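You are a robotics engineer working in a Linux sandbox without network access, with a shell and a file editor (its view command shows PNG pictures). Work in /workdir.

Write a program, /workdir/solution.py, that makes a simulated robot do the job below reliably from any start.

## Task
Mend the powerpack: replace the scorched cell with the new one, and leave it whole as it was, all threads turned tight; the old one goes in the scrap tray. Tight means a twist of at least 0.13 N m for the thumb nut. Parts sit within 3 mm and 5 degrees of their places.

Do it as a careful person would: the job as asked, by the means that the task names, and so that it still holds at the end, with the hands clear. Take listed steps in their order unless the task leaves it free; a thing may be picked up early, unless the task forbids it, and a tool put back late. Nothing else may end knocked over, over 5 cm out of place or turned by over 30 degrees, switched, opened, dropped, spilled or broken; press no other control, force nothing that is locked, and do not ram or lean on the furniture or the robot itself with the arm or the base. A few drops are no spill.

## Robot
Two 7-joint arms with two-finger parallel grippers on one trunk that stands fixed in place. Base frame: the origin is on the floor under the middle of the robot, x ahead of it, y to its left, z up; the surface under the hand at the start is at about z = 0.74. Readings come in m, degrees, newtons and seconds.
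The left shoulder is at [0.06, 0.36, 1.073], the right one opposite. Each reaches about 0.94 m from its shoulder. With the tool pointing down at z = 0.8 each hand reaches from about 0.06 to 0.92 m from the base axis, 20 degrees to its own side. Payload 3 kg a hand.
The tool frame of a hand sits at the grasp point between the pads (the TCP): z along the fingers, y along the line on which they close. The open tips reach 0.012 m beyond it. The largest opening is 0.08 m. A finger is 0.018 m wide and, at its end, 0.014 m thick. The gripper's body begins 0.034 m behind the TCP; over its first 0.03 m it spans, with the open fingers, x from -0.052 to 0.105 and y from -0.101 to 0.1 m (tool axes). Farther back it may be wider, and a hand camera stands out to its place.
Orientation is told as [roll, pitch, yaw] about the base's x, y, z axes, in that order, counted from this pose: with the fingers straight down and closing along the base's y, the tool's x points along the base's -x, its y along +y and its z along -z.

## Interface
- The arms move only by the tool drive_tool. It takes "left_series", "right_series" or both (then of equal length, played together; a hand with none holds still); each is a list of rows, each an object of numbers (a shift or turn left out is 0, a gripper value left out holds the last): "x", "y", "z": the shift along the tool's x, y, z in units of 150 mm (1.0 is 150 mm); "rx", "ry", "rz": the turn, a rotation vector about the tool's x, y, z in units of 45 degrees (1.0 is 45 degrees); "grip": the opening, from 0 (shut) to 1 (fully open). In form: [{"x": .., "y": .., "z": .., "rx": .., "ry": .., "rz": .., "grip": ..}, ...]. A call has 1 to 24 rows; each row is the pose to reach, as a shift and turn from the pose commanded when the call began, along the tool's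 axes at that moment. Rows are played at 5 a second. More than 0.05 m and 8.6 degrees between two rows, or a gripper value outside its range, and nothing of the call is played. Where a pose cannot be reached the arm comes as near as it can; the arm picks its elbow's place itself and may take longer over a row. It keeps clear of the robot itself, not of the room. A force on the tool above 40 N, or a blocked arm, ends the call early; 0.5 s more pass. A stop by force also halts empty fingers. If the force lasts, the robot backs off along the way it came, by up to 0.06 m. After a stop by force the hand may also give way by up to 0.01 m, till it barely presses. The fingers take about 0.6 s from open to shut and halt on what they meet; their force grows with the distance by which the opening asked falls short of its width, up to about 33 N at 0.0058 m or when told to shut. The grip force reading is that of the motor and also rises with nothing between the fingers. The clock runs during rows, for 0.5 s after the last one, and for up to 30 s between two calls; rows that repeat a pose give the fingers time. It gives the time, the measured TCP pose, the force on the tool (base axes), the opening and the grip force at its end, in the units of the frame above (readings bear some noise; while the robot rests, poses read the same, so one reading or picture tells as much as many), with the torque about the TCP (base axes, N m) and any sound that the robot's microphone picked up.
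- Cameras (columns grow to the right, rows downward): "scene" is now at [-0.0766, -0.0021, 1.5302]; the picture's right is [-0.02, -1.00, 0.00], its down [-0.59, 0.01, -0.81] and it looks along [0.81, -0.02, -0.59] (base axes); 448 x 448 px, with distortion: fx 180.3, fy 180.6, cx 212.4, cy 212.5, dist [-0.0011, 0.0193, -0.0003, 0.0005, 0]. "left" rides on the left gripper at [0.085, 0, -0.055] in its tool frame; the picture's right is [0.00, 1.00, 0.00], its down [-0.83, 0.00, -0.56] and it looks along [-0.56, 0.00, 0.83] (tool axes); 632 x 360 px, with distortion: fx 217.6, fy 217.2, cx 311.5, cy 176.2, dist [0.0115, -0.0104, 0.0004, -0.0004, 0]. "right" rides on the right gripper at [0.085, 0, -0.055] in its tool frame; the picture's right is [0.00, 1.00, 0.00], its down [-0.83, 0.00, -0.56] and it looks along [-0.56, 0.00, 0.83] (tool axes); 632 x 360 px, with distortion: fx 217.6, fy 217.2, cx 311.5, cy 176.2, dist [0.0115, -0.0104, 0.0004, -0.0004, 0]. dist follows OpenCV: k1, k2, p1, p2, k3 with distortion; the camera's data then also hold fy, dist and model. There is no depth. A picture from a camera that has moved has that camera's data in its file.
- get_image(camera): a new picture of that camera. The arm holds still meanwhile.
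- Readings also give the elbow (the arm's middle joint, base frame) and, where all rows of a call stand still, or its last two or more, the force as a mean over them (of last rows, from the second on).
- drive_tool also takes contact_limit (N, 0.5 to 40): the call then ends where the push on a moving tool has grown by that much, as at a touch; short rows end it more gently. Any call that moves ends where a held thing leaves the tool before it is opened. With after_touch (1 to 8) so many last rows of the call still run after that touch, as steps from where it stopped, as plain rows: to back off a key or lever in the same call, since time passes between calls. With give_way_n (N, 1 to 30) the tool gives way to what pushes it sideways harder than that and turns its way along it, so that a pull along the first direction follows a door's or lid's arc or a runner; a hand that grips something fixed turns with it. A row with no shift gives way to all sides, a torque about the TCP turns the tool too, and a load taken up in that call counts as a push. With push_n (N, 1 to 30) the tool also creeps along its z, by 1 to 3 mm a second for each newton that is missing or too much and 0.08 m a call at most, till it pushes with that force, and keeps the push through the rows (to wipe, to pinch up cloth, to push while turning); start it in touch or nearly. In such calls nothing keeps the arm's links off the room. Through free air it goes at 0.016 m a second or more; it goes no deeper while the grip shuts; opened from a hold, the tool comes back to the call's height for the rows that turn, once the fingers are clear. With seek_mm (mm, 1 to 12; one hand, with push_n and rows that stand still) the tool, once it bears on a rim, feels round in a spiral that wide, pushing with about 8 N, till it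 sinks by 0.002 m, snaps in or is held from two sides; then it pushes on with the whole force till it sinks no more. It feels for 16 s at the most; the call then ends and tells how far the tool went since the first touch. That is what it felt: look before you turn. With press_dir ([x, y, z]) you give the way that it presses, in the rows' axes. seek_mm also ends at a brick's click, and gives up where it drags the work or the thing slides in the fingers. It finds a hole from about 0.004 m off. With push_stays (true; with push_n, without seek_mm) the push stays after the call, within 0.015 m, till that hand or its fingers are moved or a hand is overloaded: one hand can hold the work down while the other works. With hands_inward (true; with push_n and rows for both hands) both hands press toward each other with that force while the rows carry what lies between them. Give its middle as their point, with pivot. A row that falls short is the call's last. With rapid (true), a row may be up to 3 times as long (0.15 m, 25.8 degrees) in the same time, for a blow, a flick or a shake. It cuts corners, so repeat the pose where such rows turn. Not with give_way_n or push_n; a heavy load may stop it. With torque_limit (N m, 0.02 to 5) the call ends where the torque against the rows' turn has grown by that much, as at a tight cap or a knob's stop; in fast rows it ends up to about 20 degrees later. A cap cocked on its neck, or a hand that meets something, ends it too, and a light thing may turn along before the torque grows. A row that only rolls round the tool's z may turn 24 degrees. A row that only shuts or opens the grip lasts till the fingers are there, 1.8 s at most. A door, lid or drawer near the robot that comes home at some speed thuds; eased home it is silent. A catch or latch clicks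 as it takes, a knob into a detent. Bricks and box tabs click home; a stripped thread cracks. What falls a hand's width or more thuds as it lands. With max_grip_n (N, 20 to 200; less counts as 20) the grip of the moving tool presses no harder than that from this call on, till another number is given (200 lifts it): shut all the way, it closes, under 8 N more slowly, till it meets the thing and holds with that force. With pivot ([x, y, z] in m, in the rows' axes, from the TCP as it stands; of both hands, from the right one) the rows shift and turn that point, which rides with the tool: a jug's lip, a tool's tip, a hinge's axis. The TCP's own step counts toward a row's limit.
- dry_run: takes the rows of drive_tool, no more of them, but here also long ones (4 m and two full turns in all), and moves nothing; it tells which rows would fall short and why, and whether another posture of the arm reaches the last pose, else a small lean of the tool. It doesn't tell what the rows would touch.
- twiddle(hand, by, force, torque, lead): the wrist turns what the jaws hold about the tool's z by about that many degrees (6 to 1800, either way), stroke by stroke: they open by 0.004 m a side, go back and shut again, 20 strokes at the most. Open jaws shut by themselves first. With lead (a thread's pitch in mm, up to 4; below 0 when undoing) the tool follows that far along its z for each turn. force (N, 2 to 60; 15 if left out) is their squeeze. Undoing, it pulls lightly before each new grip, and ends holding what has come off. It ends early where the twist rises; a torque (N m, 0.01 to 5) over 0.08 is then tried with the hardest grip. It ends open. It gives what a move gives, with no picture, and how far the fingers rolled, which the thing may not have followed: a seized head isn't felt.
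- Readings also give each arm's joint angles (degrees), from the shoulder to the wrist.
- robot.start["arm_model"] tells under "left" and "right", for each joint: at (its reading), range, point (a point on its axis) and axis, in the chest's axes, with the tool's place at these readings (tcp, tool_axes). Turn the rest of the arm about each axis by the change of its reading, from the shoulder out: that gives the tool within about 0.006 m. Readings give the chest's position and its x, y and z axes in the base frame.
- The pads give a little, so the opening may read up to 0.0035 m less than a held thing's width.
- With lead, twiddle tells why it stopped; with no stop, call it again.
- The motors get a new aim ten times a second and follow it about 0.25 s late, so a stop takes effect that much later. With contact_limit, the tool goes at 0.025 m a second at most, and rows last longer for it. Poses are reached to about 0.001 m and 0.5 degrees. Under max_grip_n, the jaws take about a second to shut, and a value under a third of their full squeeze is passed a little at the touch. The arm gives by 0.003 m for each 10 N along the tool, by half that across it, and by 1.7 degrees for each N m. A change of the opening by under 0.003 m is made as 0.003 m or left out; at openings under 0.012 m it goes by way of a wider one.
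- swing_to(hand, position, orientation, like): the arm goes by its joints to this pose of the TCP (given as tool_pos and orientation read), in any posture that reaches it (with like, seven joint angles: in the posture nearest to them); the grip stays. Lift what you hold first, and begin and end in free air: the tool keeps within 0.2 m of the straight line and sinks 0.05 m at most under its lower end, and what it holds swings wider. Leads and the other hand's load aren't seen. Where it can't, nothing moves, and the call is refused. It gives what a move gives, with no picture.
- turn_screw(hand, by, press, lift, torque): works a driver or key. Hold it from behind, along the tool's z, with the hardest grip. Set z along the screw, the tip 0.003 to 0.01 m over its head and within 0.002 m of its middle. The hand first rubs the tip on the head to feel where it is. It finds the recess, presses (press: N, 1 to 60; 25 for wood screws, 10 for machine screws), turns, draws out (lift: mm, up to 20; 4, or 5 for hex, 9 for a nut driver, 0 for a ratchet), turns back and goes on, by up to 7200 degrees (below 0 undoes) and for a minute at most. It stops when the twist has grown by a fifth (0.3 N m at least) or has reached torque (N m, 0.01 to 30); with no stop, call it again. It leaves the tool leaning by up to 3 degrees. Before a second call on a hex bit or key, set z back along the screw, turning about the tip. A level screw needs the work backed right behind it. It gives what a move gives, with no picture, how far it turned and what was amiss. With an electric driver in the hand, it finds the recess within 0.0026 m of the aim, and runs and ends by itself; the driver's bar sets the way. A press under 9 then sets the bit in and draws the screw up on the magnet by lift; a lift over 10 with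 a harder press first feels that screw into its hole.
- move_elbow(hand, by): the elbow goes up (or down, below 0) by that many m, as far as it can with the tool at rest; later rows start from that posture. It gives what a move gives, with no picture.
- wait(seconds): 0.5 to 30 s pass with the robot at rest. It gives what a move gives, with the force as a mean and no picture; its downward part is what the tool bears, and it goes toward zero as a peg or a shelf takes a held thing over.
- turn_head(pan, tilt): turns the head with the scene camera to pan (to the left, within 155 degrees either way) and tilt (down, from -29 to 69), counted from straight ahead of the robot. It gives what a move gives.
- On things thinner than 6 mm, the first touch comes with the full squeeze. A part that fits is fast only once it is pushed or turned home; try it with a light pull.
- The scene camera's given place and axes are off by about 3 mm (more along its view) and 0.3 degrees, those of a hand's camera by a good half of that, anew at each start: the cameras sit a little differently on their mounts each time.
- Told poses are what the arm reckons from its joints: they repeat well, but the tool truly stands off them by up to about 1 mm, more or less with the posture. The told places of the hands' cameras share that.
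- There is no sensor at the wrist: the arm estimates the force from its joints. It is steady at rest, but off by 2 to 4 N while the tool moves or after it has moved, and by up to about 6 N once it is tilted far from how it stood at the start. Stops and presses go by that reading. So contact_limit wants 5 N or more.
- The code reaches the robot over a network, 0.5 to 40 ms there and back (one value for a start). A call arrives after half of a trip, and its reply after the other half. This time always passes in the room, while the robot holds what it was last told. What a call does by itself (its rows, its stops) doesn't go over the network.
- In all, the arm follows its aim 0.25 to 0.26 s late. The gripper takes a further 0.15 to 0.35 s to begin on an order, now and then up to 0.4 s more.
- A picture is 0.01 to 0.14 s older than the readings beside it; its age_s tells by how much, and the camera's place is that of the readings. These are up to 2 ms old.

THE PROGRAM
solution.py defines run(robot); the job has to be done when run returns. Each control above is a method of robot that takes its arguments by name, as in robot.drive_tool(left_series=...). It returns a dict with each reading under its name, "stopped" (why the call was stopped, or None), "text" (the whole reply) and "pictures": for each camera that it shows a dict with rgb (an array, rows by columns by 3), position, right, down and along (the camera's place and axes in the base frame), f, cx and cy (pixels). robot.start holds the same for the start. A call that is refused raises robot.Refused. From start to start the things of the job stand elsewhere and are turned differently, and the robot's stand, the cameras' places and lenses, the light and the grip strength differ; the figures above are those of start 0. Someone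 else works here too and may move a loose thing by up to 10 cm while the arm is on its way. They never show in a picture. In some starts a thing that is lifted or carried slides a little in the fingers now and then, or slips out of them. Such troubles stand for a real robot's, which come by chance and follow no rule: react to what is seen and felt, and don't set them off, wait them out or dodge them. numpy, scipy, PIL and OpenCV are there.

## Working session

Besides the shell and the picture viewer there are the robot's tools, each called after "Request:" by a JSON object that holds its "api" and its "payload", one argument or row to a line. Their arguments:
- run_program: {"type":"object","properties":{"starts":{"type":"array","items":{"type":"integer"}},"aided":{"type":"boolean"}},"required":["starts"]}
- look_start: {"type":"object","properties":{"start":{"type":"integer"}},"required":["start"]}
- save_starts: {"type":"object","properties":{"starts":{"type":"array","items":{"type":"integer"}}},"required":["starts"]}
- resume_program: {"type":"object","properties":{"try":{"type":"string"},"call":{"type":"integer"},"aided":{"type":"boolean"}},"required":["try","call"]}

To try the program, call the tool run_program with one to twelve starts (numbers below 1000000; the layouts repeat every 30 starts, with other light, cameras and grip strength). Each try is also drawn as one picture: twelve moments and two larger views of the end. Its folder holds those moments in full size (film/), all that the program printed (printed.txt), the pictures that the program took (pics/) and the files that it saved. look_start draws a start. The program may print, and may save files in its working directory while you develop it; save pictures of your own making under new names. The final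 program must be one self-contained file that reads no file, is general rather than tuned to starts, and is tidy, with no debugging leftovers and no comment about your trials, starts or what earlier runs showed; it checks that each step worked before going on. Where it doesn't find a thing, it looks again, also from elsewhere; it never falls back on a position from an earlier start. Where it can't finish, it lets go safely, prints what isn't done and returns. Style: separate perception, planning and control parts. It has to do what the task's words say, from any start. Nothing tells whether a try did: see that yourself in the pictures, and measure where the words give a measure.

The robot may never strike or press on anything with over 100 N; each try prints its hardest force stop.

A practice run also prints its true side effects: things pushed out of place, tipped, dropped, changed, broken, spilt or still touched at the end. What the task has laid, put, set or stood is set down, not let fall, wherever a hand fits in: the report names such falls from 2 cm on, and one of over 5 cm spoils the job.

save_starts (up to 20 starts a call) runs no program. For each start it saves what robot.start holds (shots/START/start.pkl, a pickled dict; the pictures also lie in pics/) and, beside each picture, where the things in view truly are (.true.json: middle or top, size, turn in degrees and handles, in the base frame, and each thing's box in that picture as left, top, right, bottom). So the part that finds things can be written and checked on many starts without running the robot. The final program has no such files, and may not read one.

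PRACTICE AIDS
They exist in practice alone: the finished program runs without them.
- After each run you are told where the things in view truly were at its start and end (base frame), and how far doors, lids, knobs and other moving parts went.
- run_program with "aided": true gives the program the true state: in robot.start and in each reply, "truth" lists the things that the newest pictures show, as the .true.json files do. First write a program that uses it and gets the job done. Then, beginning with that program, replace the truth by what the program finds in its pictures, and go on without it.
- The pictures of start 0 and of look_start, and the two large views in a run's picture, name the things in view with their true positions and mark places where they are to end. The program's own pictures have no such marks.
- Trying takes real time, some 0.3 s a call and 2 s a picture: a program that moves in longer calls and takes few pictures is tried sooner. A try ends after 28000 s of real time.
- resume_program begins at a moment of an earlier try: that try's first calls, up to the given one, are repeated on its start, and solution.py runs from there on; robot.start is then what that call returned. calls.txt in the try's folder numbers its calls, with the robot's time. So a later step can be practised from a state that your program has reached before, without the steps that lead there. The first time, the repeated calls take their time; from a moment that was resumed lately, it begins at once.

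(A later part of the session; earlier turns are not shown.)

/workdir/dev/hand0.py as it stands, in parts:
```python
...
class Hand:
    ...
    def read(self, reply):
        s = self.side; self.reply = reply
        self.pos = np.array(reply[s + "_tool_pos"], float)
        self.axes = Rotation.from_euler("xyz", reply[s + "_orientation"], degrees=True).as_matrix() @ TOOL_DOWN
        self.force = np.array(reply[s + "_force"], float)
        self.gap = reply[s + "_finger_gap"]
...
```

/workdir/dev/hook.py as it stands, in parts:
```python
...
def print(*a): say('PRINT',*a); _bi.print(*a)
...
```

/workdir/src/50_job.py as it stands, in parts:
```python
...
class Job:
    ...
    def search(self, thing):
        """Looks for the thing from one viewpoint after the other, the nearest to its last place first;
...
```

Request:
{"api": "run_program", "payload": {
  "starts": [33,39,46,47,48,49,50,51,52,54,56,57],
  "aided": true
}}

```text
start 33: the program ran to its end; ended at 1551 s after 549 calls; force stops 0; side effects: none; picture: runs/048_start33/film.png
truly, at the start (base frame, m): contact lid middle [0.513, 0.055, 0.822], turned -90.0 degrees; new cell middle [0.463, 0.266, 0.773], turned 59.0 degrees; thumb nut middle [0.513, 0.118, 0.836], turned -90.0 degrees; thumb nut middle [0.513, -0.008, 0.836], turned -90.0 degrees; scrap tray top [0.468, -0.091, 0.744], turned 11.0 degrees; swab tube middle [0.42, -0.194, 0.785], turned -90.0 degrees; scrap tray middle [0.468, -0.091, 0.752], turned 11.0 degrees; powerpack base middle [0.513, 0.055, 0.79], turned -90.0 degrees; lens fluid bottle middle [0.43, -0.247, 0.774], turned -90.0 degrees; red lens brush middle [0.33, -0.212, 0.788], turned -90.0 degrees; cleaning caddy middle [0.433, -0.272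, 0.752], turned -90.0 degrees; grey keycap middle [0.596, 0.292, 0.745], turned -97.0 degrees; orange keycap middle [0.596, 0.34, 0.745], turned -97.0 degrees; orange keycap middle [0.543, 0.292, 0.745], turned -90.0 degrees; air blower middle [0.335, -0.277, 0.798], turned -90.0 degrees; grey keycap middle [0.543, 0.34, 0.745], turned -90.0 degrees
truly, at the end (base frame, m): cell frame middle [0.514, 0.054, 0.81], turned -90.0 degrees; contact lid middle [0.514, 0.054, 0.822], turned -90.0 degrees; battery cell middle [0.514, 0.088, 0.781], turned -89.0 degrees; battery cell middle [0.514, 0.065, 0.781], turned -90.0 degrees; new cell middle [0.514, 0.043, 0.781], turned 123.0 degrees; battery cell middle [0.514, 0.02, 0.781], turned -90.0 degrees; thumb nut middle [0.513, 0.117, 0.836], turned 121.0 degrees; thumb nut middle [0.514, -0.009, 0.836], turned -175.0 degrees; scorched cell middle [0.467, -0.089, 0.777], turned -91.0 degrees; scrap tray top [0.468, -0.091, 0.744], turned 11.0 degrees; screen spray middle [0.34, -0.344, 0.795], turned -90.0 degrees; putty pot middle [0.425, -0.317, 0.769], turned -90.0 degrees; air blower middle [0.335, -0.277, 0.798], turned -90.0 degrees; keypad base middle [0.545, 0.54, 0.755], turned -90.0 degrees; lens fluid bottle middle [0.43, -0.247, 0.774], turned -90.0 degrees; red lens brush middle [0.33, -0.212, 0.788], turned -90.0 degrees
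While trying to put the new cell in: the new cell has left the fingers.
While trying to put the frame on a free place: the frame lay where the fingers could not grip it.
The powerpack is mended.

start 39: the program ran to its end; ended at 1205 s after 346 calls; force stops 0; side effects: none; picture: runs/048_start39/film.png
truly, at the start (base frame, m): cell frame middle [0.513, 0.005, 0.81], turned -90.0 degrees; contact lid middle [0.513, 0.005, 0.822], turned -90.0 degrees; new cell middle [0.6, 0.039, 0.773], turned -91.0 degrees; thumb nut middle [0.513, 0.068, 0.836], turned -90.0 degrees; thumb nut middle [0.513, -0.058, 0.836], turned -90.0 degrees; scrap tray top [0.611, -0.068, 0.744], turned -157.0 degrees; cleaning caddy middle [0.433, -0.322, 0.752], turned -90.0 degrees; swab tube middle [0.42, -0.244, 0.785], turned -90.0 degrees; lens fluid bottle middle [0.43, -0.297, 0.774], turned -90.0 degrees; green cloth middle [0.755, -0.397, 0.758], its own corners [[0.816, -0.301, 0.743], [0.733, -0.369, 0.741], [0.672, -0.502, 0.741], [0.827, -0.375, 0.741]], 22% lying open; putty pot middle [0.425, -0.367, 0.769], turned -90.0 degrees; cell stand middle [0.513, 0.155, 0.751], turned -90.0 degrees; scrap tray middle [0.611, -0.068, 0.752], turned -157.0 degrees; orange keycap middle [0.544, 0.242, 0.745], turned -90.0 degrees; grey keycap middle [0.544, 0.29, 0.745], turned -90.0 degrees; grey keycap middle [0.596, 0.242, 0.745], turned -97.0 degrees
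truly, at the end (base frame, m): cell frame middle [0.512, 0.006, 0.81], turned -91.0 degrees; contact lid middle [0.512, 0.006, 0.822], turned -91.0 degrees; battery cell middle [0.512, 0.039, 0.781], turned -90.0 degrees; battery cell middle [0.512, 0.017, 0.781], turned -91.0 degrees; new cell middle [0.511, -0.006, 0.781], turned -107.0 degrees; battery cell middle [0.511, -0.028, 0.781], turned -91.0 degrees; thumb nut middle [0.513, 0.069, 0.836], turned -65.0 degrees; thumb nut middle [0.511, -0.057, 0.836], turned -135.0 degrees; scorched cell middle [0.611, -0.067, 0.777], turned -105.0 degrees; scrap tray top [0.611, -0.068, 0.744], turned -157.0 degrees; screen spray middle [0.34, -0.394, 0.795], turned -90.0 degrees; putty pot middle [0.425, -0.367, 0.769], turned -90.0 degrees; air blower middle [0.335, -0.327, 0.798], turned -90.0 degrees; red lens brush middle [0.33, -0.262, 0.788], turned -90.0 degrees; lens fluid bottle middle [0.43, -0.297, 0.774], turned -90.0 degrees; swab tube middle [0.42, -0.244, 0.785], turned -90.0 degrees
The powerpack is mended.

start 46: the program ran to its end; ended at 1242 s after 386 calls; force stops 0; side effects: none; picture: runs/048_start46/film.png
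truly, at the start (base frame, m): contact lid middle [0.513, -0.045, 0.822], turned -90.0 degrees; new cell middle [0.438, 0.028, 0.773], turned 106.0 degrees; thumb nut middle [0.513, 0.018, 0.836], turned -90.0 degrees; thumb nut middle [0.513, -0.108, 0.836], turned -90.0 degrees; scrap tray top [0.468, -0.194, 0.744], turned 60.0 degrees; swab tube middle [0.42, -0.294, 0.785], turned -90.0 degrees; lens fluid bottle middle [0.43, -0.347, 0.774], turned -90.0 degrees; cleaning caddy middle [0.433, -0.372, 0.752], turned -90.0 degrees; red lens brush middle [0.33, -0.312, 0.788], turned -90.0 degrees; putty pot middle [0.425, -0.417, 0.769], turned -90.0 degrees; scrap tray middle [0.468, -0.194, 0.752], turned 60.0 degrees; cell stand middle [0.513, 0.105, 0.751], turned -90.0 degrees; air blower middle [0.335, -0.377, 0.798], turned -90.0 degrees; orange keycap middle [0.544, 0.192, 0.745], turned -90.0 degrees; grey keycap middle [0.596, 0.192, 0.745], turned -97.0 degrees; screen spray middle [0.34, -0.444, 0.795], turned -90.0 degrees
truly, at the end (base frame, m): cell frame middle [0.514, -0.047, 0.81], turned -90.0 degrees; contact lid middle [0.514, -0.047, 0.822], turned -90.0 degrees; battery cell middle [0.514, -0.013, 0.781], turned -90.0 degrees; battery cell middle [0.514, -0.035, 0.781], turned -90.0 degrees; new cell middle [0.514, -0.058, 0.781], turned 60.0 degrees; battery cell middle [0.514, -0.08, 0.781], turned -90.0 degrees; thumb nut middle [0.514, 0.017, 0.836], turned -65.0 degrees; thumb nut middle [0.513, -0.109, 0.836], turned 163.0 degrees; scorched cell middle [0.468, -0.193, 0.777], turned -89.0 degrees; scrap tray top [0.468, -0.194, 0.744], turned 60.0 degrees; screen spray middle [0.34, -0.444, 0.795], turned -90.0 degrees; air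 blower middle [0.335, -0.377, 0.798], turned -90.0 degrees; putty pot middle [0.425, -0.417, 0.769], turned -90.0 degrees; red lens brush middle [0.33, -0.312, 0.788], turned -90.0 degrees; lens fluid bottle middle [0.43, -0.347, 0.774], turned -90.0 degrees; swab tube middle [0.42, -0.294, 0.785], turned -90.0 degrees
The powerpack is mended.

start 47: the program ran to its end; ended at 1364 s after 450 calls; force stops 1, the hardest at 40 N; side effects: none; picture: runs/048_start47/film.png
truly, at the start (base frame, m): cell frame middle [0.563, -0.045, 0.81], turned -90.0 degrees; contact lid middle [0.563, -0.045, 0.822], turned -90.0 degrees; new cell middle [0.506, 0.086, 0.773], turned 154.0 degrees; thumb nut middle [0.563, 0.018, 0.836], turned -90.0 degrees; thumb nut middle [0.563, -0.108, 0.836], turned -90.0 degrees; scrap tray top [0.467, -0.098, 0.744], turned 15.0 degrees; swab tube middle [0.47, -0.294, 0.785], turned -90.0 degrees; lens fluid bottle middle [0.48, -0.347, 0.774], turned -90.0 degrees; cleaning caddy middle [0.483, -0.372, 0.752], turned -90.0 degrees; putty pot middle [0.475, -0.417, 0.769], turned -90.0 degrees; grey keycap middle [0.594, 0.24, 0.745], turned -90.0 degrees; orange keycap middle [0.646, 0.24, 0.745], turned -97.0 degrees; teal keycap middle [0.594, 0.288, 0.745], turned -83.0 degrees; teal keycap middle [0.646, 0.288, 0.745], turned -83.0 degrees; red lens brush middle [0.38, -0.312, 0.788], turned -90.0 degrees; orange keycap middle [0.594, 0.192, 0.745], turned -90.0 degrees
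truly, at the end (base frame, m): cell frame middle [0.564, -0.045, 0.81], turned -90.0 degrees; contact lid middle [0.564, -0.045, 0.822], turned -90.0 degrees; battery cell middle [0.564, -0.011, 0.781], turned -90.0 degrees; battery cell middle [0.564, -0.034, 0.781], turned -90.0 degrees; new cell middle [0.564, -0.056, 0.781], turned -93.0 degrees; battery cell middle [0.564, -0.079, 0.781], turned -90.0 degrees; thumb nut middle [0.564, 0.018, 0.836], turned -46.0 degrees; thumb nut middle [0.563, -0.108, 0.836], turned 143.0 degrees; scorched cell middle [0.417, -0.091, 0.777], turned -70.0 degrees; scrap tray top [0.417, -0.093, 0.744], turned 9.0 degrees; screen spray middle [0.39, -0.444, 0.795], turned -90.0 degrees; air blower middle [0.385, -0.377, 0.798], turned -90.0 degrees; putty pot middle [0.475, -0.417, 0.769], turned -90.0 degrees; red lens brush middle [0.38, -0.312, 0.788], turned -90.0 degrees; lens fluid bottle middle [0.48, -0.347, 0.774], turned -90.0 degrees; swab tube middle [0.47, -0.294, 0.785], turned -90.0 degrees
While trying to put the new cell in: the new cell has left the fingers.
While trying to put the lid back: the lid has left the fingers.
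The powerpack is mended.

start 48: the program ran to its end; ended at 1387 s after 455 calls; force stops 0; side effects: none; picture: runs/048_start48/film.png
truly, at the start (base frame, m): cell frame middle [0.513, 0.055, 0.81], turned -90.0 degrees; contact lid middle [0.513, 0.055, 0.822], turned -90.0 degrees; new cell middle [0.637, 0.163, 0.773], turned 169.0 degrees; thumb nut middle [0.513, 0.118, 0.836], turned -90.0 degrees; thumb nut middle [0.513, -0.008, 0.836], turned -90.0 degrees; scrap tray top [0.535, -0.095, 0.744], turned -90.0 degrees; scrap tray middle [0.535, -0.095, 0.752], turned -90.0 degrees; swab tube middle [0.42, -0.194, 0.785], turned -90.0 degrees; orange keycap middle [0.543, 0.292, 0.745], turned -90.0 degrees; grey keycap middle [0.543, 0.34, 0.745], turned -90.0 degrees; grey keycap middle [0.596, 0.292, 0.745], turned -97.0 degrees; orange keycap middle [0.596, 0.34, 0.745], turned -97.0 degrees; teal keycap middle [0.543, 0.388, 0.745], turned -83.0 degrees; teal keycap middle [0.596, 0.388, 0.745], turned -83.0 degrees; cell stand middle [0.513, 0.205, 0.751], turned -90.0 degrees; lens fluid bottle middle [0.43, -0.247, 0.774], turned -90.0 degrees
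truly, at the end (base frame, m): cell frame middle [0.514, 0.056, 0.81], turned -90.0 degrees; contact lid middle [0.514, 0.056, 0.822], turned -90.0 degrees; battery cell middle [0.514, 0.09, 0.781], turned -90.0 degrees; battery cell middle [0.514, 0.067, 0.781], turned -90.0 degrees; new cell middle [0.514, 0.045, 0.781], turned -145.0 degrees; battery cell middle [0.514, 0.022, 0.781], turned -90.0 degrees; thumb nut middle [0.514, 0.119, 0.836], turned -93.0 degrees; thumb nut middle [0.514, -0.007, 0.836], turned -162.0 degrees; scorched cell middle [0.536, -0.093, 0.777], turned -90.0 degrees; scrap tray top [0.535, -0.095, 0.744], turned -90.0 degrees; screen spray middle [0.34, -0.344, 0.795], turned -90.0 degrees; putty pot middle [0.425, -0.317, 0.769], turned -90.0 degrees; air blower middle [0.335, -0.277, 0.798], turned -90.0 degrees; keypad base middle [0.545, 0.54, 0.755], turned -90.0 degrees; lens fluid bottle middle [0.43, -0.247, 0.774], turned -90.0 degrees; red lens brush middle [0.33, -0.212, 0.788], turned -90.0 degrees
While trying to take the lid off: the lid has left the fingers.
The powerpack is mended.

start 49: the program ran to its end; ended at 1292 s after 404 calls; force stops 0; side effects: none; picture: runs/048_start49/film.png
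truly, at the start (base frame, m): cell frame middle [0.563, 0.105, 0.81], turned -90.0 degrees; contact lid middle [0.563, 0.105, 0.822], turned -90.0 degrees; new cell middle [0.662, 0.259, 0.773], turned -54.0 degrees; thumb nut middle [0.563, 0.168, 0.836], turned -90.0 degrees; thumb nut middle [0.563, 0.042, 0.836], turned -90.0 degrees; scrap tray top [0.542, -0.041, 0.744], turned -66.0 degrees; swab tube middle [0.47, -0.144, 0.785], turned -90.0 degrees; cleaning caddy middle [0.483, -0.222, 0.752], turned -90.0 degrees; lens fluid bottle middle [0.48, -0.197, 0.774], turned -90.0 degrees; scrap tray middle [0.542, -0.041, 0.752], turned -66.0 degrees; putty pot middle [0.475, -0.267, 0.769], turned -90.0 degrees; green cloth middle [0.805, -0.297, 0.758], its own corners [[0.866, -0.201, 0.743], [0.783, -0.269, 0.741], [0.722, -0.402, 0.741], [0.877, -0.275, 0.741]], 22% lying open; cell stand middle [0.563, 0.255, 0.751], turned -90.0 degrees; orange keycap middle [0.594, 0.342, 0.745], turned -90.0 degrees; grey keycap middle [0.594, 0.39, 0.745], turned -90.0 degrees; red lens brush middle [0.38, -0.162, 0.788], turned -90.0 degrees
truly, at the end (base frame, m): cell frame middle [0.563, 0.105, 0.81], turned -90.0 degrees; contact lid middle [0.563, 0.105, 0.822], turned -90.0 degrees; battery cell middle [0.563, 0.138, 0.781], turned -90.0 degrees; battery cell middle [0.563, 0.116, 0.781], turned -89.0 degrees; new cell middle [0.563, 0.093, 0.781], turned -54.0 degrees; battery cell middle [0.563, 0.071, 0.781], turned -89.0 degrees; thumb nut middle [0.563, 0.168, 0.836], turned -71.0 degrees; thumb nut middle [0.564, 0.042, 0.836], turned -158.0 degrees; scorched cell middle [0.541, -0.04, 0.777], turned -90.0 degrees; scrap tray top [0.542, -0.041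, 0.744], turned -66.0 degrees; screen spray middle [0.39, -0.294, 0.795], turned -90.0 degrees; putty pot middle [0.475, -0.267, 0.769], turned -90.0 degrees; air blower middle [0.385, -0.227, 0.798], turned -90.0 degrees; keypad base middle [0.595, 0.59, 0.755], turned -90.0 degrees
The powerpack is mended.

start 50: the program ran to its end; ended at 1368 s after 433 calls; force stops 0; side effects: none; picture: runs/048_start50/film.png
truly, at the start (base frame, m): cell frame middle [0.563, -0.045, 0.81], turned -90.0 degrees; contact lid middle [0.563, -0.045, 0.822], turned -90.0 degrees; new cell middle [0.661, -0.089, 0.773], turned -42.0 degrees; thumb nut middle [0.563, 0.018, 0.836], turned -90.0 degrees; thumb nut middle [0.563, -0.108, 0.836], turned -90.0 degrees; scrap tray top [0.585, -0.195, 0.744], turned -90.0 degrees; swab tube middle [0.47, -0.294, 0.785], turned -90.0 degrees; scrap tray middle [0.585, -0.195, 0.752], turned -90.0 degrees; lens fluid bottle middle [0.48, -0.347, 0.774], turned -90.0 degrees; red lens brush middle [0.38, -0.312, 0.788], turned -90.0 degrees; cleaning caddy middle [0.483, -0.372, 0.752], turned -90.0 degrees; putty pot middle [0.475, -0.417, 0.769], turned -90.0 degrees; orange keycap middle [0.594, 0.192, 0.745], turned -90.0 degrees; cell stand middle [0.563, 0.105, 0.751], turned -90.0 degrees; air blower middle [0.385, -0.377, 0.798], turned -90.0 degrees; grey keycap middle [0.594, 0.24, 0.745], turned -90.0 degrees
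truly, at the end (base frame, m): cell frame middle [0.563, -0.046, 0.81], turned -90.0 degrees; contact lid middle [0.563, -0.046, 0.822], turned -90.0 degrees; battery cell middle [0.563, -0.012, 0.781], turned -89.0 degrees; battery cell middle [0.563, -0.034, 0.781], turned -90.0 degrees; new cell middle [0.563, -0.057, 0.781], turned -12.0 degrees; battery cell middle [0.563, -0.079, 0.781], turned -90.0 degrees; thumb nut middle [0.563, 0.017, 0.836], turned 31.0 degrees; thumb nut middle [0.563, -0.109, 0.836], turned -170.0 degrees; scorched cell middle [0.585, -0.192, 0.777], turned -90.0 degrees; scrap tray top [0.585, -0.195, 0.744], turned -90.0 degrees; screen spray middle [0.39, -0.444, 0.795], turned -90.0 degrees; air blower middle [0.385, -0.377, 0.798], turned -90.0 degrees; putty pot middle [0.475, -0.417, 0.769], turned -90.0 degrees; red lens brush middle [0.38, -0.312, 0.788], turned -90.0 degrees; lens fluid bottle middle [0.48, -0.347, 0.774], turned -90.0 degrees; swab tube middle [0.47, -0.294, 0.785], turned -90.0 degrees
While trying to screw the second thumb nut on: the thumb nut has left the fingers.
The powerpack is mended.

start 51: the program ran to its end; ended at 1225 s after 363 calls; force stops 0; side effects: none; picture: runs/048_start51/film.png
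truly, at the start (base frame, m): cell frame middle [0.513, 0.105, 0.81], turned -90.0 degrees; contact lid middle [0.513, 0.105, 0.822], turned -90.0 degrees; battery cell middle [0.513, 0.139, 0.781], turned -90.0 degrees; battery cell middle [0.513, 0.116, 0.781], turned -90.0 degrees; new cell middle [0.6, 0.086, 0.773], turned 167.0 degrees; battery cell middle [0.513, 0.071, 0.781], turned -90.0 degrees; thumb nut middle [0.513, 0.168, 0.836], turned -90.0 degrees; thumb nut middle [0.513, 0.042, 0.836], turned -90.0 degrees; scorched cell middle [0.513, 0.094, 0.781], turned -90.0 degrees; scrap tray top [0.535, -0.045, 0.744], turned -90.0 degrees; cell stand middle [0.513, 0.255, 0.751], turned -90.0 degrees; orange keycap middle [0.544, 0.342, 0.745], turned -90.0 degrees; grey keycap middle [0.544, 0.39, 0.745], turned -90.0 degrees; teal keycap middle [0.544, 0.438, 0.745], turned -83.0 degrees; grey keycap middle [0.596, 0.342, 0.745], turned -97.0 degrees; orange keycap middle [0.596, 0.39, 0.745], turned -97.0 degrees
truly, at the end (base frame, m): cell frame middle [0.513, 0.105, 0.81], turned -90.0 degrees; contact lid middle [0.514, 0.105, 0.822], turned -90.0 degrees; battery cell middle [0.514, 0.139, 0.781], turned -91.0 degrees; battery cell middle [0.513, 0.117, 0.781], turned -90.0 degrees; new cell middle [0.513, 0.094, 0.781], turned -178.0 degrees; battery cell middle [0.514, 0.072, 0.781], turned -90.0 degrees; thumb nut middle [0.514, 0.169, 0.836], turned -70.0 degrees; thumb nut middle [0.514, 0.043, 0.836], turned -161.0 degrees; scorched cell middle [0.535, -0.043, 0.777], turned -90.0 degrees; scrap tray top [0.535, -0.045, 0.744], turned -90.0 degrees; screen spray middle [0.34, -0.294, 0.795], turned -90.0 degrees; keypad base middle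 [0.545, 0.59, 0.755], turned -90.0 degrees; putty pot middle [0.425, -0.267, 0.769], turned -90.0 degrees; air blower middle [0.335, -0.227, 0.798], turned -90.0 degrees; teal keycap middle [0.544, 0.438, 0.745], turned -83.0 degrees; grey keycap middle [0.544, 0.39, 0.745], turned -90.0 degrees
The powerpack is mended.

start 52: the program ran to its end; ended at 1206 s after 359 calls; force stops 0; side effects: none; picture: runs/048_start52/film.png
truly, at the start (base frame, m): cell frame middle [0.563, -0.095, 0.81], turned -90.0 degrees; contact lid middle [0.563, -0.095, 0.822], turned -90.0 degrees; new cell middle [0.491, 0.012, 0.773], turned -101.0 degrees; thumb nut middle [0.563, -0.032, 0.836], turned -90.0 degrees; thumb nut middle [0.563, -0.158, 0.836], turned -90.0 degrees; scrap tray top [0.467, -0.108, 0.744], turned 98.0 degrees; swab tube middle [0.47, -0.344, 0.785], turned -90.0 degrees; lens fluid bottle middle [0.48, -0.397, 0.774], turned -90.0 degrees; cleaning caddy middle [0.483, -0.422, 0.752], turned -90.0 degrees; putty pot middle [0.475, -0.467, 0.769], turned -90.0 degrees; red lens brush middle [0.38, -0.362, 0.788], turned -90.0 degrees; air blower middle [0.385, -0.427, 0.798], turned -90.0 degrees; teal keycap middle [0.646, 0.238, 0.745], turned -83.0 degrees; teal keycap middle [0.594, 0.238, 0.745], turned -83.0 degrees; orange keycap middle [0.646, 0.19, 0.745], turned -97.0 degrees; grey keycap middle [0.594, 0.19, 0.745], turned -90.0 degrees
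truly, at the end (base frame, m): cell frame middle [0.562, -0.095, 0.81], turned -90.0 degrees; contact lid middle [0.562, -0.095, 0.822], turned -90.0 degrees; battery cell middle [0.562, -0.062, 0.781], turned -91.0 degrees; battery cell middle [0.562, -0.084, 0.781], turned -91.0 degrees; new cell middle [0.562, -0.107, 0.781], turned -117.0 degrees; battery cell middle [0.562, -0.129, 0.781], turned -90.0 degrees; thumb nut middle [0.563, -0.032, 0.836], turned -79.0 degrees; thumb nut middle [0.562, -0.158, 0.836], turned -84.0 degrees; scorched cell middle [0.466, -0.106, 0.777], turned -90.0 degrees; scrap tray top [0.467, -0.108, 0.744], turned 98.0 degrees; screen spray middle [0.39, -0.494, 0.795], turned -90.0 degrees; air blower middle [0.385, -0.427, 0.798], turned -90.0 degrees; red lens brush middle [0.38, -0.362, 0.788], turned -90.0 degrees; putty pot middle [0.475, -0.467, 0.769], turned -90.0 degrees; lens fluid bottle middle [0.48, -0.397, 0.774], turned -90.0 degrees; swab tube middle [0.47, -0.344, 0.785], turned -90.0 degrees
The powerpack is mended.

start 54: the program ran to its end; ended at 1136 s after 312 calls; force stops 0; side effects: none; picture: runs/048_start54/film.png
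truly, at the start (base frame, m): contact lid middle [0.513, 0.005, 0.822], turned -90.0 degrees; new cell middle [0.451, 0.112, 0.773], turned 92.0 degrees; thumb nut middle [0.513, 0.068, 0.836], turned -90.0 degrees; thumb nut middle [0.513, -0.058, 0.836], turned -90.0 degrees; scrap tray top [0.535, -0.145, 0.744], turned -90.0 degrees; swab tube middle [0.42, -0.244, 0.785], turned -90.0 degrees; orange keycap middle [0.544, 0.242, 0.745], turned -90.0 degrees; scrap tray middle [0.535, -0.145, 0.752], turned -90.0 degrees; grey keycap middle [0.544, 0.29, 0.745], turned -90.0 degrees; cell stand middle [0.513, 0.155, 0.751], turned -90.0 degrees; lens fluid bottle middle [0.43, -0.297, 0.774], turned -90.0 degrees; grey keycap middle [0.596, 0.242, 0.745], turned -97.0 degrees; teal keycap middle [0.544, 0.338, 0.745], turned -83.0 degrees; orange keycap middle [0.596, 0.29, 0.745], turned -97.0 degrees; teal keycap middle [0.596, 0.338, 0.745], turned -83.0 degrees; cleaning caddy middle [0.433, -0.322, 0.752], turned -90.0 degrees
truly, at the end (base frame, m): cell frame middle [0.512, 0.005, 0.81], turned -90.0 degrees; contact lid middle [0.512, 0.005, 0.822], turned -90.0 degrees; battery cell middle [0.512, 0.039, 0.781], turned -90.0 degrees; battery cell middle [0.512, 0.016, 0.781], turned -90.0 degrees; new cell middle [0.512, -0.006, 0.781], turned 78.0 degrees; battery cell middle [0.512, -0.029, 0.781], turned -90.0 degrees; thumb nut middle [0.512, 0.068, 0.836], turned -47.0 degrees; thumb nut middle [0.512, -0.058, 0.836], turned -157.0 degrees; scorched cell middle [0.535, -0.143, 0.777], turned -90.0 degrees; scrap tray top [0.535, -0.145, 0.744], turned -90.0 degrees; screen spray middle [0.34, -0.394, 0.795], turned -90.0 degrees; putty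 pot middle [0.425, -0.367, 0.769], turned -90.0 degrees; air blower middle [0.335, -0.327, 0.798], turned -90.0 degrees; red lens brush middle [0.33, -0.262, 0.788], turned -90.0 degrees; lens fluid bottle middle [0.43, -0.297, 0.774], turned -90.0 degrees; swab tube middle [0.42, -0.244, 0.785], turned -90.0 degrees
The powerpack is mended.

start 56: the program ran to its end; ended at 1314 s after 419 calls; force stops 0; side effects: none; picture: runs/048_start56/film.png
truly, at the start (base frame, m): contact lid middle [0.513, -0.045, 0.822], turned -90.0 degrees; new cell middle [0.447, 0.139, 0.773], turned -64.0 degrees; thumb nut middle [0.513, 0.018, 0.836], turned -90.0 degrees; thumb nut middle [0.513, -0.108, 0.836], turned -90.0 degrees; scrap tray top [0.535, -0.195, 0.744], turned -90.0 degrees; swab tube middle [0.42, -0.294, 0.785], turned -90.0 degrees; scrap tray middle [0.535, -0.195, 0.752], turned -90.0 degrees; lens fluid bottle middle [0.43, -0.347, 0.774], turned -90.0 degrees; grey keycap middle [0.544, 0.24, 0.745], turned -90.0 degrees; teal keycap middle [0.544, 0.288, 0.745], turned -83.0 degrees; orange keycap middle [0.544, 0.192, 0.745], turned -90.0 degrees; orange keycap middle [0.596, 0.24, 0.745], turned -97.0 degrees; teal keycap middle [0.596, 0.288, 0.745], turned -83.0 degrees; red lens brush middle [0.33, -0.312, 0.788], turned -90.0 degrees; grey keycap middle [0.596, 0.192, 0.745], turned -97.0 degrees; cleaning caddy middle [0.433, -0.372, 0.752], turned -90.0 degrees
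truly, at the end (base frame, m): cell frame middle [0.513, -0.046, 0.81], turned -90.0 degrees; contact lid middle [0.513, -0.046, 0.822], turned -90.0 degrees; battery cell middle [0.513, -0.012, 0.781], turned -90.0 degrees; battery cell middle [0.513, -0.034, 0.781], turned -90.0 degrees; new cell middle [0.513, -0.057, 0.781], turned -64.0 degrees; battery cell middle [0.514, -0.08, 0.781], turned -90.0 degrees; thumb nut middle [0.513, 0.017, 0.836], turned -59.0 degrees; thumb nut middle [0.514, -0.109, 0.836], turned -176.0 degrees; scorched cell middle [0.535, -0.192, 0.777], turned -91.0 degrees; scrap tray top [0.535, -0.195, 0.744], turned -90.0 degrees; screen spray middle [0.34, -0.444, 0.795], turned -90.0 degrees; air blower middle [0.335, -0.377, 0.798], turned -90.0 degrees; putty pot middle [0.425, -0.417, 0.769], turned -90.0 degrees; red lens brush middle [0.33, -0.312, 0.788], turned -90.0 degrees; lens fluid bottle middle [0.43, -0.347, 0.774], turned -90.0 degrees; swab tube middle [0.42, -0.294, 0.785], turned -90.0 degrees
While trying to screw the first thumb nut on: the fingers did not get the thumb nut.
The powerpack is mended.

start 57: the program ran to its end; ended at 1238 s after 367 calls; force stops 0; side effects: none; picture: runs/048_start57/film.png
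truly, at the start (base frame, m): cell frame middle [0.563, 0.055, 0.81], turned -90.0 degrees; contact lid middle [0.563, 0.055, 0.822], turned -90.0 degrees; new cell middle [0.487, 0.138, 0.773], turned -27.0 degrees; thumb nut middle [0.563, 0.118, 0.836], turned -90.0 degrees; thumb nut middle [0.563, -0.008, 0.836], turned -90.0 degrees; scrap tray top [0.585, -0.095, 0.744], turned -90.0 degrees; grey keycap middle [0.593, 0.34, 0.745], turned -90.0 degrees; teal keycap middle [0.593, 0.388, 0.745], turned -83.0 degrees; orange keycap middle [0.593, 0.292, 0.745], turned -90.0 degrees; orange keycap middle [0.646, 0.34, 0.745], turned -97.0 degrees; teal keycap middle [0.646, 0.388, 0.745], turned -83.0 degrees; grey keycap middle [0.646, 0.292, 0.745], turned -97.0 degrees; cleaning caddy middle [0.483, -0.272, 0.752], turned -90.0 degrees; swab tube middle [0.47, -0.194, 0.785], turned -90.0 degrees; cell stand middle [0.563, 0.205, 0.751], turned -90.0 degrees; lens fluid bottle middle [0.48, -0.247, 0.774], turned -90.0 degrees
truly, at the end (base frame, m): cell frame middle [0.564, 0.056, 0.81], turned -90.0 degrees; contact lid middle [0.564, 0.056, 0.822], turned -90.0 degrees; battery cell middle [0.564, 0.09, 0.781], turned -89.0 degrees; battery cell middle [0.564, 0.067, 0.781], turned -90.0 degrees; new cell middle [0.563, 0.045, 0.781], turned -56.0 degrees; battery cell middle [0.564, 0.022, 0.781], turned -90.0 degrees; thumb nut middle [0.564, 0.119, 0.836], turned -59.0 degrees; thumb nut middle [0.564, -0.007, 0.836], turned -179.0 degrees; scorched cell middle [0.585, -0.092, 0.777], turned -90.0 degrees; scrap tray top [0.585, -0.095, 0.744], turned -90.0 degrees; screen spray middle [0.39, -0.344, 0.795], turned -90.0 degrees; air blower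 middle [0.385, -0.277, 0.798], turned -90.0 degrees; putty pot middle [0.475, -0.317, 0.769], turned -90.0 degrees; red lens brush middle [0.38, -0.212, 0.788], turned -90.0 degrees; keypad base middle [0.595, 0.54, 0.755], turned -90.0 degrees; lens fluid bottle middle [0.48, -0.247, 0.774], turned -90.0 degrees
The powerpack is mended.
```

```bash
cd /workdir; awk '/scrap_old/{f=1} f' runs/048_start47/trace.txt | grep -vE "twiddle|hold same|pack \[" | sed -E 's/\.0\b//g' | cut -c1-200 | head -52; echo =====;  awk '/replace_frame/{f=1} f' runs/048_start33/trace.txt | grep -vE "twiddle|hold same|pack \[" | sed -E 's/\.0\b//g' | cut -c1-130 | head -26
```

```text
 573.5 #136 scrap_old
 586.4   #144 take r 0.0172 [0.3 0 -63.1 | 0 -0.1 -0] hand 0 90
 591.8   #148 sight scrap tray True [466.4 -97.1 740 | 0 0 104.7] true [0.467, -0.098, 0.752] yaw 15 tilt 0
 591.8 #148 set_down [466.4 -97.1 744 | 0 0 105]
 603.2   #155 touch 8.5 over 799.1 [467.2 -97 807.6 | -0.2 0.1 105.3]
 607.4   #159 sight scorched cell True [467.5 -97.1 744 | 0 0 0] true [0.467, -0.096, 0.777] yaw -65 tilt 0
 608.6   #161 sight scrap tray True [466.7 -96.4 740 | 0 0 105.1] true [0.467, -0.098, 0.752] yaw 15 tilt 0
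 613.5 #164 insert_new
 613.5 #164 pick_up new cell None
 620   #168 sight new cell True [506.4 84.9 740 | 0 0 0] true [0.506, 0.086, 0.773] yaw 154 tilt 0
 627.6   #174 take r 0.0172 [-0.9 0 -62.9 | 0 0.1 0] hand -0 90
 629 #175 seat [-11.3 0 8 | 0 0 0] 0.036 0.008
 630.2   #176 STOP drive_tool stopped in row 4 (right hand): the held thing left the tool; the commanded pose is now the measured one [0.5067, 0.0853, 0.896] [0.1, -0.5, -0.4] 0
 631.5 PRINT While trying to put the new cell in: the new cell has left the fingers.
 635.6 #180 search new cell
 640.3   #183 sight new cell True [493.5 86.4 748.8 | 0 -90 -0.6] true [0.46, 0.087, 0.749] yaw 89 tilt 90
 645.8   #187 sight new cell True [494.5 87 748.8 | 0 -90 359.2] true [0.46, 0.087, 0.749] yaw 89 tilt 90
 645.8 #187 clear_away new cell
 645.8 #187 pick_up new cell [0 0 0 | 0 0 0]
 654.2   #191 sight new cell True [495 85.9 748.8 | 0 -90 -0.6] true [0.46, 0.087, 0.749] yaw 89 tilt 90
 666.2   #198 take r 0.0172 [45.9 -0 -24.2 | 0 -70 -0] hand -20 -0
 669.2 #201 set_down [364 -120 739 | 0 -0 120]
 684.7   #207 touch 9.3 over 782.4 [360.5 -113.5 791.7 | 0.3 70 120.4]
 694.7   #214 sight new cell True [362.7 -119.2 740 | 0 0 0] true [0.362, -0.119, 0.773] yaw -93 tilt 0
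 701.3 #218 insert_new
 701.3 #218 pick_up new cell None
 707.6   #222 sight new cell True [362.7 -119.1 740 | 0 0 0] true [0.362, -0.119, 0.773] yaw -93 tilt 0
 714.8   #228 take r 0.0172 [0.1 -0 -63 | 0 -0 0] hand 0 90
 716.1 #229 seat [-11.3 0 8 | 0 0 0] 0.036 0.008
 731.8   #240 touch 7.2 over 804 [562.5 -56 811.2 | 0.1 0.1 90]
 738.3 #245 replace_frame
 738.3 #245 pick_up frame [0 0 66 | 0 0 0]
 745   #249 sight frame True [409.3 276 740 | 0 0 -0.6] true [0.409, 0.276, 0.744] yaw 179 tilt 0
 752.7   #255 take r 0.0336 [-0.3 0 -13.4 | 0 -0.1 0] hand 0 -1
 754 #256 seat [0 0 66 | 0 0 0] 0.099 0.003
 771.8   #267 touch 6.9 over 812.4 [562.8 -44.1 819.3 | -0.1 0.2 89.7]
 778.3 #272 replace_lid
 778.3 #272 pick_up lid [0 0 75 | 0 -0 0]
 784.6   #276 sight lid True [416.3 172.3 740 | 0 0 0.2] true [0.416, 0.173, 0.747] yaw -180 tilt 0
 792.4   #282 take r 0.0436 [-0.4 0 -13.2 | 0 0.1 0] hand -0 0
 793.7 #283 seat [0 0 75 | 0 -0 0] 0.099 0.003
 795   #284 STOP drive_tool stopped in row 4 (right hand): the held thing left the tool; the commanded pose is now the measured one [0.4164, 0.1718, 0.8474] [2.6, -0.1, -0.5] 0
 796.3 PRINT While trying to put the lid back: the lid has left the fingers.
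 800.6 #289 search lid
 805.5   #292 sight lid True [415.5 171.6 740 | 0 0 0.1] true [0.415, 0.172, 0.747] yaw -180 tilt 0
 807.5   #294 sight lid True [415.9 171.8 740 | 0 0 0.1] true [0.415, 0.172, 0.747] yaw -180 tilt 0
 807.5 #294 replace_lid
 807.5 #294 pick_up lid [0 0 75 | 0 -0 0]
 814.2   #298 sight lid True [416.3 171 740 | 0 0 0.1] true [0.415, 0.172, 0.747] yaw -180 tilt 0
 820.1   #302 take r 0.0436 [0 0 -13.4 | -0 0.1 0] hand -0 -0
 821.5 #303 seat [0 0 75 | 0 -0 0] 0.099 0.003
 838.1   #314 touch 6.6 over 821.4 [562.7 -45.1 828 | 0.1 -0.1 89.9]
=====
 789.9 #272 replace_frame
 789.9 #272 pick_up lid [0 0 75 | 0 -0 0]
 796.7   #276 sight lid True [371.3 337.7 749 | 0 0 89] true [0.371, 0.338, 0.756] yaw -91 tilt 0
 804   #282 take r 0.0434 [-0.3 -0 -11.9 | 0 -0 0] hand 0 89
 810.6 #286 seat [0 0 75 | 0 -0 0] 0.108 0.003
 826.1   #296 touch 5.7 over 819.9 [511.2 54.4 825.6 | 0 0 89.8]
 831.4 #300 search frame
 835.9   #303 sight frame True [410.9 30.4 740 | 0 0 111.8] true [0.411, 0.032, 0.744] yaw -69 tilt 0
 841.5   #307 sight frame True [411 30.8 740 | 0 0 111.9] true [0.411, 0.032, 0.744] yaw -69 tilt 0
 841.5   frame shows False
 845.5 #311 clear_away frame
 845.5 #311 pick_up frame [0 0 0 | 0 0 0]
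 845.5 #311 drag_out frame
 856.7   #316 touch 2.6 over 758 [412 31.4 760.6 | 0.2 0.1 15]
 862.5 PRINT While trying to put the frame on a free place: the frame lay where the fingers could not grip it.
 867.6 #323 search frame
 872.3   #326 sight frame True [412.1 114.1 740 | 0 0 111.6] true [0.412, 0.115, 0.744] yaw -68 tilt 0
 873.9   #328 sight frame True [411.9 114.4 740 | 0 0 111.8] true [0.412, 0.115, 0.744] yaw -68 tilt 0
 873.9 #328 remove_lid
 882.2   #334 take r 0.0433 [-0.2 0 -13.6 | -0 -0.2 0] hand 0 90
 885.2 #337 set_down [384 292 741 | 0 0 -0.1]
 893   #340 hold SLID [-0.3 0 -15.1 | 0.1 -0.2 0.2] centre [384.8 292.8 787. ] true [0.384, 0.293, 0.787] yaw -180 tilt 0
 898.2   #343 touch 7 over 748.1 [384.9 292.8 755.1 | -0.1 0 -0.5]
 902.6   #347 sight lid True [385.2 292.6 740 | 0 0 -0.3] true [0.384, 0.293, 0.747] yaw 180 tilt 0
 907 #351 replace_frame
 907 #351 pick_up frame [0 0 66 | 0 0 0]
```

```bash
cd /workdir && awk '/#314/{f=1} f' runs/048_start47/trace.txt | grep -vE "hold same" | sed -E 's/\.0\b//g' | cut -c1-220 | head -44; cat runs/048_start47/printed.txt | tail -5; ls runs/048_start47
```

```text
 838.1   #314 touch 6.6 over 821.4 [562.7 -45.1 828 | 0.1 -0.1 89.9]
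 843.5   frame shows True
 846   #321 pack [562.6 -45.4 740 | 0 0 89.9] lid {} true [0.562, -0.045, 0.79] yaw -90 tilt 0
 846 #321 replace_nut -1
 846 #321 pick_up thumb nut None
 854.6   #325 sight thumb nut True [423.1 60.3 740 | 0 0 0] true [0.423, 0.06, 0.746] yaw -171 tilt 0
 860.1   #329 take r 0.02 [0.2 0 -14.3 | 0 0.3 0] hand -0 105
 861.4 #330 seat [-63 0 95 | 0 0 0] 0.099 0.002
 872.1   #339 touch 6.5 over 842.3 [562.3 -108.5 848.8 | 0.1 -0.2 90.2]
 937   #342 twiddle 1080 0.12 -> 1080 [0.5593, -0.1113, 0.8486] [0.7, 0.4, -90.9] None
 999.3   #345 twiddle 900 0.12 -> 900 [0.56, -0.114, 0.8478] [0, 0.5, -91.4] None
1008.3   #352 pack [561.3 -45.6 740 | 0 0 91.8] lid {-1: 0.7} true [0.561, -0.045, 0.79] yaw -88 tilt 0
1008.3 #352 replace_nut 1
1008.3 #352 pick_up thumb nut None
1016.7   #356 sight thumb nut True [366.8 -15.1 740 | 0 0 0] true [0.366, -0.016, 0.746] yaw 20 tilt 0
1023   #361 take r 0.02 [-0 -0 -14.1 | -0 0.2 -0] hand -0 90
1024.3 #362 seat [63 0 95 | 0 0 0] 0.099 0.002
1035.3   #371 touch 7 over 842.1 [558.7 18.1 849.1 | -0.3 -0.2 91.9]
1099.4   #374 twiddle 1080 0.12 -> 1080 [0.5594, 0.0178, 0.8478] [0.7, 0.8, -89.4] None
1161.1   #377 twiddle 1080 0.12 -> 900 [0.5626, 0.017, 0.8468] [0.2, 0.5, -90.3] None
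1194.3   #378 twiddle 1080 0.12 -> 235 [0.5631, 0.0168, 0.8464] [-0.3, -0.2, 88.7] the twist at the wrist rose to the torque asked for
1199.5   #382 pack [563.2 -45.6 740 | 0 0 90.5] lid {-1: 0.5, 1: 0.3} true [0.563, -0.045, 0.79] yaw -90 tilt 0
1199.5 #382 tighten_nut -1
1226   #389 twiddle 1080 0.12 -> 147 [0.5636, -0.1081, 0.8437] [0.2, -0.1, -5.5] the twist at the wrist rose to the torque asked for
1241.3   #390 twiddle 65 0.19 -> 37 [0.5647, -0.1086, 0.8439] [0.1, -0.2, -18.4] the twist at the wrist rose to the torque asked for
1252.7   #391 twiddle 10 0.16 -> 0 [0.5646, -0.1086, 0.8439] [0, -0.3, -21] the twist at the wrist rose to the torque asked for
1256.1   #395 pack [563.4 -45.6 740 | 0 0 90.3] lid {-1: 0.2, 1: 0.5} true [0.563, -0.045, 0.79] yaw -90 tilt 0
1256.1 #395 tighten_nut 1
1270.8   #402 twiddle 10 0.16 -> 10 [0.5625, 0.018, 0.8442] [0.1, 0, 80.3] None
1283.7   #403 twiddle 20 0.19 -> 2 [0.5633, 0.0158, 0.8442] [0.2, -0.1, 55.3] the twist at the wrist rose to the torque asked for
1295.1   #404 twiddle 10 0.16 -> 1 [0.5647, 0.0155, 0.8439] [0, 0, 54.4] the twist at the wrist rose to the torque asked for
1303.3   #410 pack [525.9 -39.7 740 | 0 0 55.6] lid {-1: 0.2, 1: 0.5} true [0.526, -0.039, 0.79] yaw -124 tilt 0
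1303.3 #410 straighten
1322.3   #422 touch 3 over 826.5 [564.3 -45.7 829.5 | 0.1 0 89.6]
1333.4   #429 pack [563.6 -45.3 740 | 0 0 89.7] lid {-1: 0.4, 1: 0.7} true [0.564, -0.045, 0.79] yaw -90 tilt 0
1333.4 #429 check_tray
1337.1   #432 sight scorched cell False [467.5 -97.1 744 | 0 0 0] true [0.417, -0.091, 0.777] yaw -70 tilt 0
1337.1 #432 search scorched cell
1342.2   #435 sight scorched cell True [417 -90.2 740 | 0 0 0] true [0.417, -0.091, 0.777] yaw -70 tilt 0
1349.2   #439 sight scorched cell True [419.4 -90.1 740 | 0 0 0] true [0.417, -0.091, 0.777] yaw -70 tilt 0
1350.8   #441 sight scorched cell True [418.5 -90.3 740 | 0 0 0] true [0.417, -0.091, 0.777] yaw -70 tilt 0
1352.4   #443 sight scrap tray True [416.5 -92.6 740 | 0 0 99.2] true [0.417, -0.093, 0.752] yaw 9 tilt 0
1354.2   #445 sight scrap tray True [418.1 -93 740 | 0 0 99] true [0.417, -0.093, 0.752] yaw 9 tilt 0
1357.7   #448 pack [563.9 -45.3 740 | 0 0 89.5] lid {-1: 0.5, 1: 0.5} true [0.564, -0.045, 0.79] yaw -90 tilt 0
While trying to put the new cell in: the new cell has left the fingers.
While trying to put the lid back: the lid has left the fingers.
The powerpack is mended.
calls.txt
film
film.png
log.json
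pics
printed.txt
solution.py
trace.txt
```

```bash
cd /workdir && cat > dev/t10.py <<'E'
import re,glob,sys
for r in sorted(sum([glob.glob('/workdir/runs/%s_*'%k) for k in sys.argv[1].split(',')],[])):
    try: L=open(r+'/trace.txt').read().split('\n')
    except Exception: continue
    k=[i for i,l in enumerate(L) if 'tighten_nut' in l]
    if not k: continue
    out=[]
    for l in L[k[0]-1:]:
        m=re.search(r'pack \[(\S+) (\S+) .* (\S+)\] lid',l)
        if m: out.append('<%.0f>'%float(m[3]))
        m=re.search(r'twiddle (\S+) (\S+) -> (\S+) \[.*\] \[.*, (\S+)\] (.*)',l)
        if m: out.append('%s@%s:%.0f%s'%(m[1].replace('.0',''),m[2][1:],float(m[3]),'T' if 'torque' in m[5] else '' if m[5]=='None' else '?'+m[5][:20]))
        if 'straighten' in l: out.append('STR')
        if 'check_tray' in l: break
    print(r[-11:],*out)
E
python3 dev/t10.py 043,047,048; grep -n -i "force\|stop" runs/048_start47/calls.txt | head; sed -n 400,412p runs/048_start47/calls.txt | cut -c1-200
```

```text
/043_start0 <87> 1080@.12:182T 65@.19:65 10@.16:0T <53> STR <90> 10@.16:0T <88> STR <90>
043_start12 <84> 1080@.12:124T 65@.19:47T 10@.16:0T <88> 10@.16:0T <85> STR <90>
/043_start2 <88> 1080@.12:170T 65@.19:65 10@.16:10 20@.19:2T 10@.16:0T <41> STR <90> 10@.16:0T <89> STR <90>
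043_start23 <88> 1080@.12:184T 65@.19:60T 10@.16:0T <74> STR <90> 10@.16:10 20@.19:2T 10@.16:0T <84> STR <90>
/043_start7 <90> 1080@.12:142T 65@.19:65 10@.16:0T <89> 10@.16:10 20@.19:2T 10@.16:1T <86> STR <90>
047_start25 <89> 1080@.12:168T 65@.19:65 10@.16:0T <83> 10@.16:0T <83> STR <90>
047_start31 <90> 1080@.12:175T 65@.19:2T 10@.16:0T <89> 10@.16:10 20@.19:1T 10@.16:0T <88> STR <90>
047_start34 <90> 1080@.12:192T 65@.19:2T 10@.16:0T <90> 10@.16:0T <89> STR <90>
047_start36 <90> 1080@.12:131T 65@.19:65 10@.16:1T <90> 10@.16:10 20@.19:2T 10@.16:0T <86> STR <90>
047_start38 <88> 1080@.12:131T 65@.19:65 10@.16:10 20@.19:2T 10@.16:0T <88> 10@.16:0T <87> STR <90>
047_start40 <89> 1080@.12:191T 65@.19:18T 10@.16:0T <89> 10@.16:0T <87> STR <90>
047_start41 <91> 1080@.12:158T 65@.19:35T 10@.16:0T <90> 10@.16:1T <90>
047_start43 <89> 1080@.12:131T 65@.19:65 10@.16:0T <87> 10@.16:1T <84> STR <90>
047_start44 <88> 1080@.12:175T 65@.19:65 10@.16:1T <81> STR <90> 10@.16:1T <88>
047_start45 <93> 1080@.12:139T 65@.19:47T 10@.16:0T <89> 10@.16:0T <86> STR <90>
048_start33 <90> 1080@.12:195T 65@.19:17T 10@.16:0T <88> 10@.16:10 20@.19:2T 10@.16:0T <84> STR <90>
048_start39 <90> 1080@.12:123T 65@.19:65 10@.16:0T <89> 10@.16:0T <89>
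048_start46 <89> 1080@.12:170T 65@.19:65 10@.16:1T <79> STR <89> 10@.16:0T <89>
048_start47 <90> 1080@.12:147T 65@.19:37T 10@.16:0T <90> 10@.16:10 20@.19:2T 10@.16:1T <56> STR <90>
048_start48 <90> 1080@.12:142T 65@.19:65 10@.16:0T <86> 10@.16:0T <86> STR <90>
048_start49 <90> 1080@.12:137T 65@.19:65 10@.16:0T <90> 10@.16:0T <85> STR <90>
048_start50 <90> 1080@.12:205T 65@.19:2T 10@.16:0T <87> 10@.16:10 20@.19:2T 10@.16:1T <85> STR <90>
048_start51 <88> 1080@.12:126T 65@.19:65 10@.16:1T <89> 10@.16:0T <88> STR <90>
048_start52 <89> 1080@.12:182T 65@.19:2T 10@.16:0T <89> 10@.16:0T <88> STR <90>
048_start54 <91> 1080@.12:157T 65@.19:28T 10@.16:1T <90> 10@.16:1T <88> STR <90>
048_start56 <90> 1080@.12:147T 65@.19:65 10@.16:0T <90> 10@.16:10 20@.19:1T 10@.16:0T <86> STR <90>
048_start57 <90> 1080@.12:157T 65@.19:65 10@.16:0T <90> 10@.16:10 20@.19:2T 10@.16:1T <86> STR <90>
400 1264.2 s drive_tool
401 1265.9 s drive_tool
402 1270.8 s twiddle
403 1283.7 s twiddle
404 1295.1 s twiddle
405 1296.0 s drive_tool
406 1297.2 s drive_tool
407 1299.5 s drive_tool
408 1299.5 s get_image
409 1303.3 s drive_tool
410 1303.3 s get_image
411 1307.8 s drive_tool
412 1308.9 s drive_tool
```

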